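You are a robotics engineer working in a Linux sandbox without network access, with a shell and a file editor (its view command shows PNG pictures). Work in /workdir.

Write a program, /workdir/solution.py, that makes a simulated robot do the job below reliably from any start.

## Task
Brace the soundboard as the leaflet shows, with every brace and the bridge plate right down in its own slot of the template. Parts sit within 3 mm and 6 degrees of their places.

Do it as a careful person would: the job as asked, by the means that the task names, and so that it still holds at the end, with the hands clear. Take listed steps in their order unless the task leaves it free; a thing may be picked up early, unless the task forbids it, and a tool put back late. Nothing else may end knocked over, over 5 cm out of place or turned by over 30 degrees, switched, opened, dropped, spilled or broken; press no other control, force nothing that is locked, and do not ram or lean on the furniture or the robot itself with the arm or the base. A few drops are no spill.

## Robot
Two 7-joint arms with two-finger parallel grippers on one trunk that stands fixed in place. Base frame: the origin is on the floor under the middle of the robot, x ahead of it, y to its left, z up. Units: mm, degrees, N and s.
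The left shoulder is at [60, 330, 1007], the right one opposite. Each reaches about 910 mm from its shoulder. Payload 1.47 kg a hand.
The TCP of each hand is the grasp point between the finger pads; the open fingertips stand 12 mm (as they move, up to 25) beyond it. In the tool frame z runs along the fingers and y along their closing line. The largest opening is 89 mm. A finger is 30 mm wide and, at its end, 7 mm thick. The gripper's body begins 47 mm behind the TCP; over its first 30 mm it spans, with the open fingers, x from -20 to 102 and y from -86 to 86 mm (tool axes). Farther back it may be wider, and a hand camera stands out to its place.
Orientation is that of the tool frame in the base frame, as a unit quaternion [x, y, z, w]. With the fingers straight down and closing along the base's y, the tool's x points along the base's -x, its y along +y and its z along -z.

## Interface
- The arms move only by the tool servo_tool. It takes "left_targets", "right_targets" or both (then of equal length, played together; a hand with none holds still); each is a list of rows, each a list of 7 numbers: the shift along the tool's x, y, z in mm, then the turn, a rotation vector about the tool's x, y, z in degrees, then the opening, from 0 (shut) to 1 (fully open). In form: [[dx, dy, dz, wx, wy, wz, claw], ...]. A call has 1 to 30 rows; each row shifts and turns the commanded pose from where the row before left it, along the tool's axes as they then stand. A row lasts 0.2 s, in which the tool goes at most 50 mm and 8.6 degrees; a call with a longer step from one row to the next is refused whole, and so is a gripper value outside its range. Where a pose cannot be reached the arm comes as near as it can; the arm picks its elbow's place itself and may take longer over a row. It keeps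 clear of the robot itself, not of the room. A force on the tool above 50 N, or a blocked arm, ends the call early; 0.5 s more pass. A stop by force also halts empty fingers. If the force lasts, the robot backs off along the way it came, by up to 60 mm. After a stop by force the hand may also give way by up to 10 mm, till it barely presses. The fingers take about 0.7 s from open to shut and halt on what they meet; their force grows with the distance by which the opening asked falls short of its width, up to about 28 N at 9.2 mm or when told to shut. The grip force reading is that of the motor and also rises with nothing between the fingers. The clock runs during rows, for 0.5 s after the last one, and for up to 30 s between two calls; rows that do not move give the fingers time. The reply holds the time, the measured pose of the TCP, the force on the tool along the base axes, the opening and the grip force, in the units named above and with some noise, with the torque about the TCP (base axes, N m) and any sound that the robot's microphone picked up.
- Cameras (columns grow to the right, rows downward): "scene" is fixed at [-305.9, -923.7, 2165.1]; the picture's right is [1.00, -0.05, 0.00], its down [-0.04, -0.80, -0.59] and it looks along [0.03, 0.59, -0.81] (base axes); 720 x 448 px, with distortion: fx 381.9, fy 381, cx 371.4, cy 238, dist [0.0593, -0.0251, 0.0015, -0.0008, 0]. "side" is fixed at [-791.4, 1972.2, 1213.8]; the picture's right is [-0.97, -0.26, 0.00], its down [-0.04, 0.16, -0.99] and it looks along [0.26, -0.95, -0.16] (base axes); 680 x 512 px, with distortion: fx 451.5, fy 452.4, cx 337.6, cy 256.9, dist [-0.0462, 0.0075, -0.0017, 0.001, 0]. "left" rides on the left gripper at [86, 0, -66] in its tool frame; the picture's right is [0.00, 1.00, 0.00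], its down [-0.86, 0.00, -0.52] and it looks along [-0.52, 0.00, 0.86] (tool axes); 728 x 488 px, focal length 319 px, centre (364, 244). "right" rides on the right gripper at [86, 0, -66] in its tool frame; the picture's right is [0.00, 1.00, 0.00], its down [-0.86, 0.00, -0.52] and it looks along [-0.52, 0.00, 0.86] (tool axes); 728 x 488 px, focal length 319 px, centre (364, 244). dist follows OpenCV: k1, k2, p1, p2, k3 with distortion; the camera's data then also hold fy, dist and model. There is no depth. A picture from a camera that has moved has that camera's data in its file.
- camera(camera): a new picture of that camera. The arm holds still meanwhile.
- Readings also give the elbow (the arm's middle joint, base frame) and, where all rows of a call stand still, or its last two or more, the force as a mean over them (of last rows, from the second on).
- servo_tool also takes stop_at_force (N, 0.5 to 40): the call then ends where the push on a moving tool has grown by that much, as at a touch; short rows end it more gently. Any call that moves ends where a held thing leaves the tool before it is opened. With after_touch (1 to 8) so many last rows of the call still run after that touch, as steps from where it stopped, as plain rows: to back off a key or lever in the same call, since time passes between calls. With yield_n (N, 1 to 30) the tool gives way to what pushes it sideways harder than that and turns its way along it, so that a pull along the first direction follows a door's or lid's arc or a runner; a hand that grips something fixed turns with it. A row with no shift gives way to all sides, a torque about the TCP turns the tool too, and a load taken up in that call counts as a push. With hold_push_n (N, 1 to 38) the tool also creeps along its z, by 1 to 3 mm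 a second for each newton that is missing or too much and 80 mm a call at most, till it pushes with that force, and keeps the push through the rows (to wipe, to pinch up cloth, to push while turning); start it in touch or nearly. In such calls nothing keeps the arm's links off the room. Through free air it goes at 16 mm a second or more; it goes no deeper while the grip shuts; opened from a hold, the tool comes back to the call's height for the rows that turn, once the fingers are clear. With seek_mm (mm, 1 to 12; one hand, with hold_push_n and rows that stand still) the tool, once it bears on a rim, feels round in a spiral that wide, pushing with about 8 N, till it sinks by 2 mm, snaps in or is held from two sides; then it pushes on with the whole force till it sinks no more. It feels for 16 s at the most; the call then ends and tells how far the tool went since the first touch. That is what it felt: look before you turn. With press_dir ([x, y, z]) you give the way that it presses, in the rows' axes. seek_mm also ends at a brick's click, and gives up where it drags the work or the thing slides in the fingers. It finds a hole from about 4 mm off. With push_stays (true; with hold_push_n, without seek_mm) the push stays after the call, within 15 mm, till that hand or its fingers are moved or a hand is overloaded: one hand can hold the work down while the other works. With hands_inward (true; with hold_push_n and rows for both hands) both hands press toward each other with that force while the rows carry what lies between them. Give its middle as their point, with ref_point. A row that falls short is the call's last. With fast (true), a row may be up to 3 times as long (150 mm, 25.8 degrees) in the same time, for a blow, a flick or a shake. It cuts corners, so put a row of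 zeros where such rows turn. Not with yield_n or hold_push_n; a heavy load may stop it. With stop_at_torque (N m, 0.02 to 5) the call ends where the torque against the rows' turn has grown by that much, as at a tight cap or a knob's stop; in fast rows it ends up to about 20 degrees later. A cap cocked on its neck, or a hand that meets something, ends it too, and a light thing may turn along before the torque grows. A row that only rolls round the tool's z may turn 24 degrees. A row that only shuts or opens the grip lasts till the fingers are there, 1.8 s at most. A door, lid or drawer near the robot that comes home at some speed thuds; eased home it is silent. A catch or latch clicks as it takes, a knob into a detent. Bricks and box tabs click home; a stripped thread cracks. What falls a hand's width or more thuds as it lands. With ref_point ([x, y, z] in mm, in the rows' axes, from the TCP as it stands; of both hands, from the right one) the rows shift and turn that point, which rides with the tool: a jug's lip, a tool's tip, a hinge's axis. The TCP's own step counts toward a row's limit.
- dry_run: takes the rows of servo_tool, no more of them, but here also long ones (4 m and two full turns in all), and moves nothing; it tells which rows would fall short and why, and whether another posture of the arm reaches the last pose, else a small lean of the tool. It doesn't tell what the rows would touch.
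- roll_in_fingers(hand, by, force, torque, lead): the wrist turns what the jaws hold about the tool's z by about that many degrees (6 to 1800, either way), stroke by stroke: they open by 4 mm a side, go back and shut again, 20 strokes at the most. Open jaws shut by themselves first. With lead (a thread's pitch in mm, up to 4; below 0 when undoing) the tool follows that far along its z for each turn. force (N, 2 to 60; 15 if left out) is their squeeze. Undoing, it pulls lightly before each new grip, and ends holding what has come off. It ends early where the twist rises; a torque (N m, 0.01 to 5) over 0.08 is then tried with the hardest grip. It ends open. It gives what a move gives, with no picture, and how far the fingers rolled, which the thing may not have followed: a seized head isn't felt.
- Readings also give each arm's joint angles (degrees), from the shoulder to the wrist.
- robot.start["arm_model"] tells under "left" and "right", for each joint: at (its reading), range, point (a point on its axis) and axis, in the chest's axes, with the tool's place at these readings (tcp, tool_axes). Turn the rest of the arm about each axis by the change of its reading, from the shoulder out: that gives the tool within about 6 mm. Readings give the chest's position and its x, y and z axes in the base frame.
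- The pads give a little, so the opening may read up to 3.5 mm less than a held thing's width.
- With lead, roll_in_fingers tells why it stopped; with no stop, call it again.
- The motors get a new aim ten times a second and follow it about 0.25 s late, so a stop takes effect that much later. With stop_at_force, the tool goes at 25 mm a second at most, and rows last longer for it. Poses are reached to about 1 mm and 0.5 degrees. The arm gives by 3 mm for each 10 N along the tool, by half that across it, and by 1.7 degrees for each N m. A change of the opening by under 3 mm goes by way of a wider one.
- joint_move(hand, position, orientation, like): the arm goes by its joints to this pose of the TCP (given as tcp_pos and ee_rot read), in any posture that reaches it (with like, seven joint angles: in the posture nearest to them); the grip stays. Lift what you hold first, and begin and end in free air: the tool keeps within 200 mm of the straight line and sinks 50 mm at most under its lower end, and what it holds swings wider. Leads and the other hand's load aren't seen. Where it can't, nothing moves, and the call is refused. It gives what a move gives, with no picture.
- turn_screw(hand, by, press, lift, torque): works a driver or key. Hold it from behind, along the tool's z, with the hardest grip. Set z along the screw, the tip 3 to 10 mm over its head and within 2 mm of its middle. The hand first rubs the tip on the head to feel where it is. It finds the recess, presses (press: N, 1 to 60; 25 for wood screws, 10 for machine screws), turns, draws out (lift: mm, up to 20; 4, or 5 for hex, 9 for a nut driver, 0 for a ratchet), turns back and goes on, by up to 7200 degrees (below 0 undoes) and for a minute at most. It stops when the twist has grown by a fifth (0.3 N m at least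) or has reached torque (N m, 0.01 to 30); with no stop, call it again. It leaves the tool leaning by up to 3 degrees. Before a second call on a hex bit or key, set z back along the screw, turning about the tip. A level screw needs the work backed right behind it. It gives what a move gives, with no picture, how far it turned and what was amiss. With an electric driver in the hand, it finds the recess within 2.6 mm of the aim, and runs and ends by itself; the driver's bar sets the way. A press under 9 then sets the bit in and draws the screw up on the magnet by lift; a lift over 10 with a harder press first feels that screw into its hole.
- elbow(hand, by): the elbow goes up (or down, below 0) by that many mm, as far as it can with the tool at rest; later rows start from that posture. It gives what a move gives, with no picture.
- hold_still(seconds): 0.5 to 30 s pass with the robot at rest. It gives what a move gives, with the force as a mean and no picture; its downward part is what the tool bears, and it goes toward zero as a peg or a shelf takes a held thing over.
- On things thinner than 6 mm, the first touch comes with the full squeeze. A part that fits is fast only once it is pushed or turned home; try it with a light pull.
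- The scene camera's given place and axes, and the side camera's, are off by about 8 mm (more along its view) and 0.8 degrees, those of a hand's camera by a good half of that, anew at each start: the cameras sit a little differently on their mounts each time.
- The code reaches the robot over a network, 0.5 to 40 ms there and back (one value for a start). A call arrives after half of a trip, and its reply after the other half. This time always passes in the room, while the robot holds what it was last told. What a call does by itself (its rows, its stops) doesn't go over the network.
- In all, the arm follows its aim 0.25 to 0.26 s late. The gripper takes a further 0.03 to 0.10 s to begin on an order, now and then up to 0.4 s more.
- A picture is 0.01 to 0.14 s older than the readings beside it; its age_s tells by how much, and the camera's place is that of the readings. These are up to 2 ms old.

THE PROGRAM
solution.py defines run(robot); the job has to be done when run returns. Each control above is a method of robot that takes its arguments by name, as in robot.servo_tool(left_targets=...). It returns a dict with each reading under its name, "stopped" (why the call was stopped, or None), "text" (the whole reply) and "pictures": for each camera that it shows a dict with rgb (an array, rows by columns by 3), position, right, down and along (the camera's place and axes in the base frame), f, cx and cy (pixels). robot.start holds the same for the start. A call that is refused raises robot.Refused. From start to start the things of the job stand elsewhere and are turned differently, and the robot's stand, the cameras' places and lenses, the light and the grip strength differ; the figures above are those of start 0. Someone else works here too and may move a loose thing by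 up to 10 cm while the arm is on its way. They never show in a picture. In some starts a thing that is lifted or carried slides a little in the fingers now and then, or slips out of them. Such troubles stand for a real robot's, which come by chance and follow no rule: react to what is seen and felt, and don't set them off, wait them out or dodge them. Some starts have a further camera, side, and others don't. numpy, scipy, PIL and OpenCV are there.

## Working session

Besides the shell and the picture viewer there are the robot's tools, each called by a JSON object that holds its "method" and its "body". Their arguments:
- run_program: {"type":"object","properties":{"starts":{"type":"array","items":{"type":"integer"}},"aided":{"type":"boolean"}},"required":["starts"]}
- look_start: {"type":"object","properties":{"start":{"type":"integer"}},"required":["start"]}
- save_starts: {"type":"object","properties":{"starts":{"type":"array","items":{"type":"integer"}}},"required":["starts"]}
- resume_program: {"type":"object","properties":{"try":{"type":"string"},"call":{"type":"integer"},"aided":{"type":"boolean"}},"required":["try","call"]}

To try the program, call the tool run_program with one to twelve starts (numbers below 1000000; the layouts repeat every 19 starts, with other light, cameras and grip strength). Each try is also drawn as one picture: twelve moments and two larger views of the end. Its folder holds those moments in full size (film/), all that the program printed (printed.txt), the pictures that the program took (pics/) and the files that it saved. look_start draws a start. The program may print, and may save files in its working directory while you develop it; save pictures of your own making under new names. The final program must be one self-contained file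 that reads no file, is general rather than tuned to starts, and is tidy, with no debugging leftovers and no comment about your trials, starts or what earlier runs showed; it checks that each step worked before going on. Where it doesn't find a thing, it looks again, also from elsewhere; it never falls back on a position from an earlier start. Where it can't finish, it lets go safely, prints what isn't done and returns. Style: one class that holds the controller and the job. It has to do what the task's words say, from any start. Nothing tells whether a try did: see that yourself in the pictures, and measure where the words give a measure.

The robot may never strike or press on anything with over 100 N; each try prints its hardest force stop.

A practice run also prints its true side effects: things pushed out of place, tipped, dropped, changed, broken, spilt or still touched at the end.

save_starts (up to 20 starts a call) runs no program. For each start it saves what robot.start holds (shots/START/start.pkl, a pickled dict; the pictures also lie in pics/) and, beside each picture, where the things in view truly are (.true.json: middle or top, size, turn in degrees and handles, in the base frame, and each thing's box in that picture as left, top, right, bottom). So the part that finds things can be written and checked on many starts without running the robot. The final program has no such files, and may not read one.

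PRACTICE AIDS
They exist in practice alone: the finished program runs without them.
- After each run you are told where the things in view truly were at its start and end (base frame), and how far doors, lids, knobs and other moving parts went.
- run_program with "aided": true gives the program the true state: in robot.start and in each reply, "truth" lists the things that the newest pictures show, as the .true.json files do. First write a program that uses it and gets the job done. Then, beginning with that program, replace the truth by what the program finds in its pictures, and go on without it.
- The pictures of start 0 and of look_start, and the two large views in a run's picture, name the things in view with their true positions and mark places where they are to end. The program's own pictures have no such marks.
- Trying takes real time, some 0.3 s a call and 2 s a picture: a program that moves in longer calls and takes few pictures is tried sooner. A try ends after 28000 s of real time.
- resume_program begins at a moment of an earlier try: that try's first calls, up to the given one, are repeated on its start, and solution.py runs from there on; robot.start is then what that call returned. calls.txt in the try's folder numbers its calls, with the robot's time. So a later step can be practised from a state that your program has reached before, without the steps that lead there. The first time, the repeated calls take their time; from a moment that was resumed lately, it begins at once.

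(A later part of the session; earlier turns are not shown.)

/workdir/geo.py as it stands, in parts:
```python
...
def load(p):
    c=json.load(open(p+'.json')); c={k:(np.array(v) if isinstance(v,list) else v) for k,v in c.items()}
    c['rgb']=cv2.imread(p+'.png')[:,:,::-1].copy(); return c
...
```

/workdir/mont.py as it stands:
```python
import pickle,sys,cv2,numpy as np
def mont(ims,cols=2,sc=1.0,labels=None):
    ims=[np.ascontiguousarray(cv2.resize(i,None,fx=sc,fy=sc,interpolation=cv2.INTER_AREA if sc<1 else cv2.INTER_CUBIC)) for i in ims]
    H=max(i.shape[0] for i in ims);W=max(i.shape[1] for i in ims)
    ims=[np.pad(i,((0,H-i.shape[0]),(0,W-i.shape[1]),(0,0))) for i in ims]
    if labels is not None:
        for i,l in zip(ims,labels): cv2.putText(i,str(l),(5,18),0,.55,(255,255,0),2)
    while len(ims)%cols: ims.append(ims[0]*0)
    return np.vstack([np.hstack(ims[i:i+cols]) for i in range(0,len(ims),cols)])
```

```bash
cd /workdir; grep -v "move\|calib\|notch {" runs/006_start0/printed.txt | cut -c1-200
```

```text
[0] template left 0.54 [680.   66.  747.1   0.    0.    0. ] [673.55  66.7  753.85  -0.07  -0.18  -0.55] 0.99 661
[31] plate 3403 [  -9.33 -485.15   -7.     -7.63    0.      0.  ] 0.69 213
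[31] bar bridging brace [ -43.   -287.74] -0.89 359.16 10.86 [ -42.53 -287.6   -21.     -0.91    0.      0.  ] 0.96 652
[31] bar finger brace [-121.17 -346.34] -64.45 75.68 9.38 [-120.62 -346.32  -21.    -64.54    0.      0.  ] 0.99 186
[31] bar stub brace [ -56.6  -332.44] -5.99 50.88 9.94 [ -56.47 -332.42  -21.     -5.73    0.      0.  ] 0.95 131
[31] bar stub brace [  30.38 -335.25] -170.54 50.98 10.08 [  30.08 -335.43  -21.   -170.34    0.      0.  ] 0.96 133
[31] bar stub brace [ 102.34 -360.62] -169.51 51.55 9.93 [ 102.12 -360.86  -21.   -169.67    0.      0.  ] 0.92 116
[31] bar stub brace [ -27.83 -419.38] -15.40 51.53 9.49 [ -27.82 -419.15  -21.    -15.55    0.      0.  ] 0.99 183
[31] bar finger brace [-172.03 -447.02] -3.23 75.39 9.59 [-171.35 -446.45  -21.     -3.18    0.      0.  ] 0.97 200
[62] bar notched brace [-43.97 300.62] 177.57 359.48 9.16 [-43.55 301.09 -21.    -2.38   0.     0.  ] 0.93 613
[62] bar wide brace [-92.5  360.35] 178.90 232.19 13.49 [-91.93 360.92 -21.   178.98   0.     0.  ] 0.90 400
[62] bar long tone bar [-79.5  403.14] 0.05 206.01 8.00 [-79.26 403.56 -21.     0.16   0.     0.  ] 0.92 521
[62] bar short tone bar [-169.14  524.91] 98.01 161.93 12.76 [-167.08  525.16  -21.     98.      0.      0.  ] 0.97 289
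[62] ===== notched brace
[63] plan notched brace left cost 0.43 from [-43.55 301.09 -21.    -2.38   0.     0.  ] to [-26.15  26.15   0.   -45.     0.     0.  ] grip [  0.     0.    30.92   0.     0.   180.  ]
[66] fresh 66 [-1.34  0.25  0.    0.    0.   -0.03] 1.00 189
[69] gripped 8.40 28.60 [-1.0, 0.3, -0.7] rel [ 0.33 -1.26 -0.69 -0.15 -0.21  0.04]
[71] in hand 71 [ 0.08 -0.01  0.89 -0.    0.78 -0.08] 1.00 46
[76] in hand 76 [ 0.04 -0.08 -1.85 -0.   -0.42 -0.  ] 0.98 49
[77] touch 1.35 [ 0.52  0.21  1.35 -0.06  0.08 -0.21] [-0.1, 0.8, 0.1] [-0.03, -0.01, -0.01]
[78] touch 1.35 [ 0.52  0.21  1.35 -0.06  0.08 -0.21] [-0.7, 0.2, 0.5] [-0.03, -0.05, -0.01]
[79] touch 1.35 [ 0.56  0.34  1.35  0.05  0.12 -0.21] [-3.0, 0.4, 1.4] [-0.13, -0.08, 0.07]
[80] touch 0.95 [-0.83  0.14  0.95 -0.06  0.08 -0.21] [1.2, -0.5, -1.0] [-0.07, -0.08, -0.06]
[81] touch 0.95 [ 0.23  0.35  0.95 -0.06  0.08 -0.17] [0.2, 0.5, -0.1] [-0.05, -0.03, 0.02]
[82] touch 0.95 [-0.19 -0.5   0.95 -0.06  0.08 -0.17] [0.0, 0.2, -0.3] [-0.05, -0.06, 0.07]
[83] touch 1.25 [ 0.56  0.2   1.25  0.05  0.12 -0.21] [-1.0, 0.1, 0.5] [0.0, -0.03, 0.01]
[84] touch 1.15 [ 0.14  0.34  1.15  0.05  0.12 -0.17] [0.4, -0.3, 0.9] [-0.05, 0.0, 0.06]
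[92] inspect notched brace [89, 92] [ 0.12  0.36  0.27 -0.   -0.02 -0.03] 0.96 357
[92] ===== bridging brace
[94] plan bridging brace right cost 50.15 from [ -42.53 -287.6   -21.     -0.91    0.      0.  ] to [  26.15   26.15    0.   -135.      0.      0.  ] grip [100.     0.    30.92   0.     0.   180.  ]
[97] fresh 97 [-0.39  0.31  0.    0.    0.   -0.05] 1.00 197
[100] gripped 8.60 27.90 [-0.9, 0.8, 1.5] rel [-1.22 -0.6   0.47  0.12  0.15  0.01]
[102] in hand 102 [ 0.26 -0.15  0.12  0.    0.11  0.03] 1.00 42
[107] in hand 107 [ 0.46 -0.08  0.    0.    0.2  -0.01] 1.00 42
[108] touch -0.35 [-0.13 -0.57 -0.48 -0.02 -0.08  0.04] [-2.6, -1.4, 7.3] [-0.2, 0.22, -0.01]
[116] inspect bridging brace [113, 116] [ 0.32 -0.55 -0.27  0.   -0.15 -0.11] 0.99 369
[116] ===== bridge plate
[117] plan bridge plate right cost 44.26 from [  -9.33 -485.15   -7.     -7.63    0.      0.  ] to [ 0. 63.  0.  0.  0.  0.] grip [ -1.98   0.    24.89   0.   -18.   180.  ]
[120] fresh 120 [ 0.37  0.26  0.    0.    0.   -0.18] 0.86 89
[123] gripped 39.90 28.00 [0.6, -0.2, 0.3] rel [-0.1  -0.17  1.02 -0.03  0.15 -0.06]
[125] in hand 125 [ 0.7  -0.04  1.07 -0.   -0.59 -0.33] 0.92 58
[127] LOST
[133] ===== long tone bar
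[135] plan long tone bar left cost 2.42 from [-79.26 403.56 -21.     0.16   0.     0.  ] to [ -7.36 147.59   0.   -21.45   0.     0.  ] grip [ 18.33   0.    30.87   0.     0.   180.  ]
[138] fresh 138 [-0.16  0.12  0.    0.    0.   -0.07] 1.00 145
[141] gripped 8.10 27.60 [-0.3, 0.9, -0.2] rel [-1.03  0.45  0.32  0.08  0.01 -0.06]
[143] in hand 143 [ 0.27 -0.26 -2.19 -0.   -0.64 -0.01] 1.00 44
[148] in hand 148 [ 0.13  0.1   1.55  0.    0.37 -0.11] 1.00 43
[149] touch 1.45 [ 0.58  0.15  1.34  0.04 -0.36 -0.26] [-0.6, 1.7, 0.6] [0.05, 0.03, 0.01]
[150] touch 1.15 [ 0.43 -0.33  1.14 -0.14 -0.04 -0.03] [0.1, -1.1, 0.3] [-0.03, -0.01, 0.0]
[151] touch 1.85 [ 1.05 -0.1   1.81 -0.12 -0.16 -0.01] [-0.1, 0.2, -0.1] [-0.01, -0.02, 0.04]
[152] touch -0.35 [-0.21 -0.23 -0.25 -0.09  0.32 -0.15] [-2.1, 1.0, 6.9] [0.09, 0.33, -0.05]
[160] inspect long tone bar [157, 160] [-1.12 -0.46 -0.8  -0.    0.16 -0.2 ] 1.00 250
[160] ===== short tone bar
[161] plan short tone bar left cost 0.61 from [-167.08  525.16  -21.     98.      0.      0.  ] to [ 43.47 179.25   0.   158.55   0.     0.  ] grip [ -0.    -0.    30.87 180.     0.   180.  ]
[164] fresh 164 [0.27 0.13 0.   0.   0.   0.14] 1.00 118
[167] gripped 8.20 28.00 [-0.2, 0.2, 0.5] rel [-0.69 -0.51 -0.49  0.01  0.03 -0.02]
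[169] in hand 169 [-0.57  0.04  0.34  0.    0.92  0.03] 1.00 39
[174] in hand 174 [-0.31  0.11  0.03 -0.    0.49 -0.  ] 1.00 39
[175] touch 0.22 [-0.6  -0.51  0.22 -0.2  -0.02  0.1 ] [0.8, 0.3, 0.6] [-0.04, -0.03, -0.02]
[183] inspect short tone bar [180, 183] [-0.25 -0.31 -0.16  0.   -0.22  0.03] 1.00 207
[183] ===== finger brace
[184] plan finger brace left cost 10.00 from [-120.62 -346.32  -21.    -64.54    0.      0.  ] to [ 90.6   21.47   0.   -24.83   0.     0.  ] grip [ -2.88   0.    34.83   0.   -24.   180.  ]
[187] fresh 187 [-0.13  0.11  0.    0.    0.   -0.15] 1.00 62
[190] gripped 8.00 27.60 [0.1, -0.1, -0.7] rel [ 1.07  0.33 -0.4  -0.12  0.44 -0.18]
[192] in hand 192 [ 0.09 -0.12  1.95 -0.    0.84 -0.14] 1.00 14
[197] in hand 197 [ 0.24 -0.08  1.84 -0.   -0.04 -0.1 ] 1.00 14
[198] touch 1.25 [ 0.31  0.45  1.25  0.07 -0.23  0.13] [-0.5, 0.0, 0.7] [0.01, 0.0, 0.01]
[199] touch 0.65 [ 0.26  0.49  0.66 -0.15 -0.28  0.08] [-1.2, 0.6, 0.2] [0.0, 0.02, 0.01]
[200] touch 1.05 [ 0.57  0.52  1.06 -0.15 -0.28  0.08] [-0.3, 0.2, 0.2] [-0.01, 0.02, 0.02]
[201] touch -0.25 [ 0.28  0.39 -0.25 -0.09 -0.04  0.09] [-1.9, 0.6, 6.2] [0.05, 0.2, -0.05]
[209] inspect finger brace [206, 209] [ 0.07  0.47 -0.58 -0.    0.57  0.08] 1.00 112
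[209] ===== finger brace
[211] plan finger brace right cost 0.28 from [-171.35 -446.45  -21.     -3.18    0.      0.  ] to [-90.6   21.47   0.    24.83   0.     0.  ] grip [  0.     0.    30.87   0.     0.   180.  ]
[214] fresh 214 [0.17 0.11 0.   0.   0.   0.01] 1.00 61
[217] gripped 8.10 27.70 [-0.9, -0.2, 0.6] rel [-0.06 -0.04 -0.41 -0.23 -0.18 -0.19]
[219] in hand 219 [ 1.36 -0.15  0.74 -0.   -1.43  0.16] 1.00 11
[224] in hand 224 [ 0.16 -0.04 -0.11  0.    0.14 -0.07] 1.00 11
[225] touch 2.99 [ 0.42 -0.05  2.99 -0.04 -0.15 -0.22] [-0.7, -1.2, -0.3] [0.01, 0.02, 0.01]
[226] touch 2.99 [ 0.46  0.03  2.99  0.03 -0.4  -0.22] [0.9, 1.0, 0.1] [0.01, -0.01, 0.01]
[227] touch 4.59 [ 1.67  0.13  4.59  0.3  -0.22 -0.22] [0.3, -0.1, -0.4] [-0.01, -0.04, 0.0]
[228] touch 2.19 [-0.34  0.03  2.19 -0.17 -0.24  0.25] [0.3, -0.1, 0.5] [-0.01, 0.02, 0.0]
[229] touch 3.09 [ 0.23  0.43  3.09  0.1  -0.06  0.25] [-1.0, 0.0, 0.0] [-0.04, -0.02, -0.01]
[230] touch 2.69 [-0.15 -0.39  2.69  0.1  -0.06  0.25] [-0.3, -0.6, 0.0] [0.05, 0.03, 0.02]
[231] touch 4.19 [ 1.51 -0.61  4.19  0.1  -0.06  0.25] [-0.8, -0.6, 0.4] [0.02, 0.0, 0.02]
[232] touch -0.11 [-0.54 -0.24 -0.11  0.15  0.16  0.14] [-1.1, -0.6, 4.2] [-0.08, 0.2, 0.03]
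[240] inspect finger brace [237, 240] [ 0.05 -0.37 -0.76  0.    0.27  0.06] 1.00 112
[240] ===== wide brace
[242] plan wide brace left cost 11.89 from [-91.93 360.92 -21.   178.98   0.     0.  ] to [   0.   -163.16    0.    180.      0.      0.  ] grip [-16.05  -0.    34.99 180.   -24.   180.  ]
[245] fresh 245 [ 0.39 -0.18  0.    0.    0.   -0.06] 1.00 136
[248] gripped 12.90 27.20 [0.5, -0.8, 0.2] rel [ 0.27  0.72  0.14 -0.17  0.03  0.01]
[250] in hand 250 [-0.63  0.44  0.01  0.   -0.8   0.05] 1.00 52
[255] in hand 255 [-0.11  0.05  0.48 -0.   -0.24 -0.1 ] 1.00 52
[256] touch -0.21 [ 0.44 -0.41 -0.24 -0.02  0.14 -0.26] [1.6, -0.1, 2.4] [-0.07, 0.14, 0.04]
[264] inspect wide brace [261, 264] [ 0.46 -0.26 -0.69  0.   -0.37 -0.27] 1.00 267
[264] ===== stub brace
[265] plan stub brace left cost 37.25 from [ -56.47 -332.42  -21.     -5.73    0.      0.  ] to [125.68  72.52   0.   -24.83   0.     0.  ] grip [ -8.71   0.    35.     0.   -35.   180.  ]
[268] fresh 268 [-0.16  0.28  0.    0.    0.   -0.3 ] 1.00 42
[271] gripped 7.90 28.00 [0.3, -0.8, 1.0] rel [ 0.14  1.17 -0.81 -0.23 -0.02 -0.33]
[273] in hand 273 [-0.36 -0.07  1.47 -0.    0.73 -0.03] 1.00 10
[278] in hand 278 [-0.37 -0.09  1.35 -0.    0.78 -0.03] 1.00 10
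[279] touch -0.68 [ 0.62 -0.2  -0.62  0.17 -0.4  -0.12] [-0.5, 0.1, 3.4] [0.01, 0.02, 0.01]
[287] inspect stub brace [284, 287] [ 0.57 -0.22 -0.71  0.    0.36 -0.41] 1.00 84
[287] ===== stub brace
[289] plan stub brace right cost 1.00 from [ -27.82 -419.15  -21.    -15.55    0.      0.  ] to [-125.68   72.52    0.     24.83    0.      0.  ] grip [ -5.     0.    30.87   0.     0.   180.  ]
[292] fresh 292 [-0.14  0.43  0.    0.    0.   -0.22] 1.00 47
[295] gripped 8.00 27.50 [-1.0, -0.2, -0.4] rel [-0.25  0.68  0.99 -0.23 -0.05  0.07]
[297] in hand 297 [ 0.35 -0.07  0.38 -0.   -0.55  0.02] 1.00 7
[299] LOST
[305] ===== stub brace
[306] plan stub brace right cost 26.70 from [ 102.12 -360.86  -21.   -169.67    0.      0.  ] to [  64.05 -119.1     0.    -90.      0.      0.  ] grip [ -1.29  -0.    35.   180.   -35.   180.  ]
[309] fresh 309 [ 0.45 -0.43  0.    0.    0.   -0.21] 1.00 46
[312] gripped 8.10 27.50 [0.3, 0.0, -0.8] rel [ 0.67 -0.83  0.86 -0.26  0.08  0.13]
[314] in hand 314 [ 0.05 -0.    0.73 -0.   -1.38 -0.02] 1.00 5
[319] in hand 319 [-0.12 -0.    0.13 -0.   -0.28  0.  ] 1.00 5
[320] touch 5.49 [ 0.14  1.62  5.48  0.51  0.49 -0.39] [2.0, 1.6, 2.9] [0.04, -0.07, -0.05]
[321] touch 5.49 [ 0.3   1.72  5.49  0.66  0.23 -0.18] [4.1, -0.1, 1.5] [-0.02, -0.12, -0.07]
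[322] touch 0.69 [-0.65 -0.33  0.69  0.07  0.16 -0.17] [-2.5, -1.2, 7.0] [-0.1, 0.12, -0.03]
[323] touch 0.89 [-0.75  0.38  0.89  0.06  0.16  0.34] [-0.8, -0.3, 1.2] [0.02, -0.01, 0.0]
[324] touch 0.79 [-0.26  0.47  0.78  0.03  0.34  0.27] [-2.4, -1.6, 6.7] [-0.08, 0.1, -0.01]
[325] touch 0.99 [-0.15  0.14  1.    0.2  -0.18 -0.29] [-0.2, 1.0, 0.6] [0.02, -0.01, 0.02]
[326] touch 0.89 [ 0.12 -0.48  0.9  -0.01 -0.12 -0.14] [-0.5, 2.6, 5.7] [0.14, 0.02, 0.05]
[327] touch 0.99 [ 0.07 -0.2   1.01 -0.22 -0.38  0.01] [-0.6, 1.4, 1.3] [0.01, 0.06, -0.03]
[335] inspect stub brace [332, 335] [ 0.37 -0.07  0.03  0.   -0.04 -0.19] 1.00 84
[335] ===== stub brace
[336] plan stub brace right cost 11.40 from [  30.08 -335.43  -21.   -170.34    0.      0.  ] to [ -64.05 -119.1     0.    -90.      0.      0.  ] grip [ -5.    -0.    30.87 180.     0.   180.  ]
[339] fresh 339 [ 0.62 -0.58  0.    0.    0.   -0.26] 1.00 46
[342] gripped 8.20 27.60 [0.3, 0.1, -0.1] rel [-0.17 -0.4  -0.56 -0.22 -0.09 -0.12]
[344] in hand 344 [ 0.4  -0.    0.03  0.    0.08 -0.01] 1.00 2
[349] in hand 349 [ 0.41 -0.    0.03 -0.    0.08 -0.  ] 1.00 2
[350] touch 7.25 [-0.53  0.24  7.24  0.04  0.17 -0.15] [-0.7, 0.3, 0.2] [-0.01, 0.02, 0.04]
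[351] touch 7.25 [-0.73  0.54  7.24  0.04  0.17 -0.15] [-0.2, 0.7, 0.5] [0.0, 0.0, 0.0]
[352] touch 7.25 [ 0.27  0.44  7.24  0.04  0.17 -0.15] [-0.1, -0.2, 0.1] [-0.03, 0.01, -0.02]
[353] touch 7.25 [-0.73  0.84  7.24  0.04  0.17 -0.15] [-0.8, -0.3, 1.7] [0.01, -0.01, 0.0]
[354] touch 7.25 [ 0.67  1.14  7.24  0.04  0.17 -0.15] [-0.5, 1.3, 1.4] [0.01, 0.01, -0.01]
[355] touch 7.25 [ 0.47 -0.26  7.24  0.04  0.17 -0.15] [-0.9, 0.3, 0.5] [0.01, -0.01, -0.02]
[356] touch 7.35 [ 1.27  0.04  7.34  0.04  0.17 -0.15] [0.0, -0.1, 0.8] [-0.02, -0.02, -0.03]
[357] touch 7.25 [-1.33  0.34  7.24  0.04  0.17 -0.15] [0.4, -0.2, -0.3] [0.01, 0.01, 0.04]
[365] inspect stub brace [362, 365] [-0.16 -0.82 -0.05  0.   -7.9  -7.  ] 0.52 34
cpu 23.948095183 calls 366
```

View /workdir/runs/006_start0/film.png

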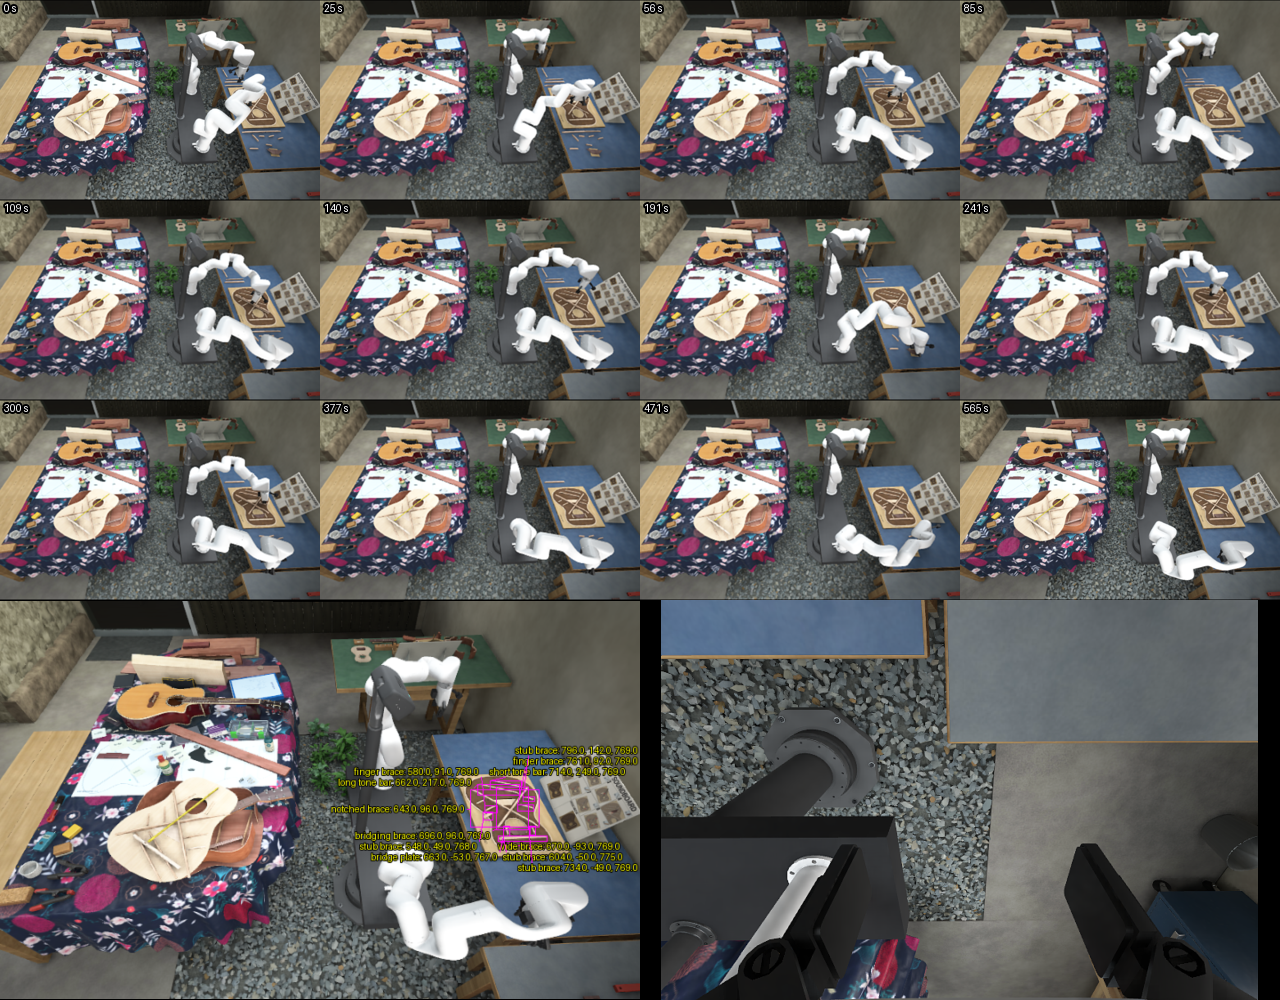

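```bash
cd /workdir; grep -E "^\[(12[0-9]|13[0-3]|29[3-9]|30[0-2]|22[3-9]|23[0-4]|14[7-9]|15[0-3])\]" runs/006_start0/printed.txt | cut -c1-230; cat > pics.py <<'E'
import sys,pickle,cv2
from mont import *
d=sys.argv[1]; start,calls=pickle.load(open(d+'/rec.pkl','rb'))
ns=[int(a) for a in sys.argv[2].split(',')]
ims=[cv2.imdecode(list(calls[n-1][2]['pictures'].values())[0]['rgb'],1) for n in ns]
cv2.imwrite('v/a.png',mont(ims,int(sys.argv[3]) if len(sys.argv)>3 else 2,float(sys.argv[4]) if len(sys.argv)>4 else 1.,ns)[...,::-1])
E
python3 pics.py runs/006_start0 125,133,297,305,76,148,224,349
```

```text
[120] fresh 120 [ 0.37  0.26  0.    0.    0.   -0.18] 0.86 89
[121] move right [ -12.05 -484.43   40.69   -7.52  -17.69  179.9 ] err [-1.34 -0.21  0.83 -0.04 -0.31 -0.18] F [0.0, 0.5, -0.2] w 49.70 q7 -22.80 t 188.80 
[122] move right [ -10.64 -484.12   17.09   -7.65  -18.15  179.95] err [ 0.08 -0.7   0.87 -0.03  0.15 -0.06] F [0.4, 0.4, -1.2] w 49.70 q7 -26.20 t 190.60 
[123] gripped 39.90 28.00 [0.6, -0.2, 0.3] rel [-0.1  -0.17  1.02 -0.03  0.15 -0.06]
[125] in hand 125 [ 0.7  -0.04  1.07 -0.   -0.59 -0.33] 0.92 58
[126] move right [ -11.27 -484.33   59.69   -7.65  -18.15  179.95] err [-0.5  -0.41  0.05 -0.03  0.15 -0.06] F [-0.2, 0.8, -0.2] w 39.90 q7 -22.40 t 194.20 
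[127] move right [  -3.85  -12.83   60.83   -1.06  -17.98 -179.83] err [-1.69 75.83 -1.54 -0.15 -0.02  1.01] F [0.3, 1.2, 0.4] w 0.00 q7 27.50 t 198.90 stopped in row 22 (right hand): the held thing left the tool
[127] LOST
[128] move right [   2.23 -492.84  213.6    -0.45   -0.38 -179.76] err [-1.58  4.66 -0.64  0.23  0.38  0.45] F [-0.3, 0.4, 0.1] w 88.80 q7 -19.60 t 202.40 
[131] move right [ -19.65  -25.34  216.62   -0.35   -7.94 -174.8 ] err [-0.74  1.32  1.37 -0.32 -0.41 -0.02] F [0.3, -0.5, -0.7] w 88.80 q7 23.30 t 206.40 
[133] ===== long tone bar
[148] in hand 148 [ 0.13  0.1   1.55  0.    0.37 -0.11] 1.00 43
[149] move left [   9.12  141.17   32.    -21.71   -0.36 -179.96] err [ 0.39 -0.05 -5.45  0.04  0.36  0.26] F [-0.6, 1.7, 0.6] w 8.10 q7 -15.70 t 233.40 stopped in row 14 (left hand): the force on the tool changed
[149] touch 1.45 [ 0.58  0.15  1.34  0.04 -0.36 -0.26] [-0.6, 1.7, 0.6] [0.05, 0.03, 0.01]
[150] move left [  9.02 140.87  31.7  -21.48  -0.04 179.86] err [ 0.4   0.26 -5.15 -0.14  0.04  0.03] F [0.1, -1.1, 0.3] w 8.10 q7 -15.40 t 235.80 stopped in row 10 (left hand): the force on the tool changed
[150] touch 1.15 [ 0.43 -0.33  1.14 -0.14 -0.04 -0.03] [0.1, -1.1, 0.3] [-0.03, -0.01, 0.0]
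[151] move left [  9.62 140.87  32.4  -21.46  -0.16 179.88] err [ 0.26  0.05 -5.85 -0.12  0.16  0.01] F [-0.1, 0.2, -0.1] w 8.10 q7 -15.30 t 238.60 stopped in row 11 (left hand): the force on the tool changed
[151] touch 1.85 [ 1.05 -0.1   1.81 -0.12 -0.16 -0.01] [-0.1, 0.2, -0.1] [-0.01, -0.02, 0.04]
[152] move left [  8.62 141.07  30.2  -21.6    0.32 179.91] err [ 0.66  0.23 -3.65 -0.09 -0.32  0.15] F [-2.1, 1.0, 6.9] w 8.10 q7 -15.20 t 241.30 
[152] touch -0.35 [-0.21 -0.23 -0.25 -0.09  0.32 -0.15] [-2.1, 1.0, 6.9] [0.09, 0.33, -0.05]
[224] in hand 224 [ 0.16 -0.04 -0.11  0.    0.14 -0.07] 1.00 11
[225] move right [-90.34  21.56  34.27  24.61  -0.15 179.96] err [ 0.34  0.03 -6.99 -0.04  0.15  0.22] F [-0.7, -1.2, -0.3] w 8.10 q7 0.90 t 345.60 stopped in row 13 (right hand): the force on the tool change
[225] touch 2.99 [ 0.42 -0.05  2.99 -0.04 -0.15 -0.22] [-0.7, -1.2, -0.3] [0.01, 0.02, 0.01]
[226] move right [ -90.44   21.56   34.27   24.61   -0.4  -179.97] err [ 0.25 -0.01 -6.99  0.03  0.4   0.22] F [0.9, 1.0, 0.1] w 8.10 q7 0.90 t 348.00 stopped in row 9 (right hand): the force on the tool changed
[226] touch 2.99 [ 0.46  0.03  2.99  0.03 -0.4  -0.22] [0.9, 1.0, 0.1] [0.01, -0.01, 0.01]
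[227] move right [ -89.24   22.06   35.88   24.61   -0.22 -179.7 ] err [ 0.85  0.04 -8.59  0.3   0.22  0.22] F [0.3, -0.1, -0.4] w 8.10 q7 1.00 t 350.30 stopped in row 9 (right hand): the force on the tool changed
[227] touch 4.59 [ 1.67  0.13  4.59  0.3  -0.22 -0.22] [0.3, -0.1, -0.4] [-0.01, -0.04, 0.0]
[228] move right [-91.14  21.36  33.47  25.08  -0.24 179.83] err [ 0.23 -0.13 -6.19 -0.17  0.24 -0.25] F [0.3, -0.1, 0.5] w 8.10 q7 0.80 t 353.30 stopped in row 12 (right hand): the force on the tool change
[228] touch 2.19 [-0.34  0.03  2.19 -0.17 -0.24  0.25] [0.3, -0.1, 0.5] [-0.01, 0.02, 0.0]
[229] move right [ -90.64   21.86   34.37   25.08   -0.06 -179.9 ] err [ 0.19  0.33 -7.09  0.1   0.06 -0.25] F [-1.0, 0.0, 0.0] w 8.10 q7 0.90 t 355.80 stopped in row 10 (right hand): the force on the tool change
[229] touch 3.09 [ 0.23  0.43  3.09  0.1  -0.06  0.25] [-1.0, 0.0, 0.0] [-0.04, -0.02, -0.01]
[230] move right [ -90.64   20.96   33.97   25.08   -0.06 -179.9 ] err [-0.19 -0.25 -6.69  0.1   0.06 -0.25] F [-0.3, -0.6, 0.0] w 8.10 q7 0.90 t 358.60 stopped in row 12 (right hand): the force on the tool change
[230] touch 2.69 [-0.15 -0.39  2.69  0.1  -0.06  0.25] [-0.3, -0.6, 0.0] [0.05, 0.03, 0.02]
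[231] move right [ -89.04   21.46   35.48   25.08   -0.06 -179.9 ] err [ 0.08  0.66 -8.19  0.1   0.06 -0.25] F [-0.8, -0.6, 0.4] w 8.10 q7 1.00 t 360.90 stopped in row 9 (right hand): the force on the tool changed
[231] touch 4.19 [ 1.51 -0.61  4.19  0.1  -0.06  0.25] [-0.8, -0.6, 0.4] [0.02, 0.0, 0.02]
[232] move right [ -90.94   20.96   31.17   24.97    0.16 -179.85] err [ 0.94  0.32 -3.89  0.15 -0.16 -0.14] F [-1.1, -0.6, 4.2] w 8.10 q7 1.00 t 364.40 
[232] touch -0.11 [-0.54 -0.24 -0.11  0.15  0.16  0.14] [-1.1, -0.6, 4.2] [-0.08, 0.2, 0.03]
[234] move right [-91.16  20.66  57.57  24.97  -0.04 179.99] err [-0.15  0.04  3.7   0.   -0.    0.  ] F [0.2, 0.4, -0.2] w 16.90 q7 1.50 t 367.20 
[293] move right [ -33.36 -417.73   34.38  -15.5     0.05  179.77] err [-0.69  0.28 -0.51 -0.23 -0.05  0.07] F [-0.6, 0.4, 1.2] w 17.20 q7 40.50 t 448.90 
[294] move right [ -33.14 -418.13    8.88  -15.5     0.16  179.76] err [-0.38  0.61  0.99 -0.24 -0.16  0.07] F [0.6, -0.2, 0.1] w 17.20 q7 41.60 t 450.80 
[295] gripped 8.00 27.50 [-1.0, -0.2, -0.4] rel [-0.25  0.68  0.99 -0.23 -0.05  0.07]
[297] in hand 297 [ 0.35 -0.07  0.38 -0.   -0.55  0.02] 1.00 7
[298] move right [ -34.08 -417.73   65.48  -15.5     0.16  179.76] err [-1.13  0.48  0.4  -0.24 -0.16  0.07] F [-0.5, 1.0, 0.2] w 8.00 q7 38.90 t 454.80 
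[299] move right [-119.56    7.35   65.75   19.71   -0.44 -179.73] err [-16.56  61.71   0.13   0.25   0.45   5.12] F [-0.9, 0.3, 0.3] w 8.00 q7 53.20 t 459.90 
[299] LOST
[300] move right [ -14.47 -422.24  199.09    0.01   -0.15 -179.65] err [ 0.41  0.12 -0.13  0.35  0.15 -0.01] F [-0.3, -1.1, 0.1] w 88.50 q7 33.30 t 463.00 
```

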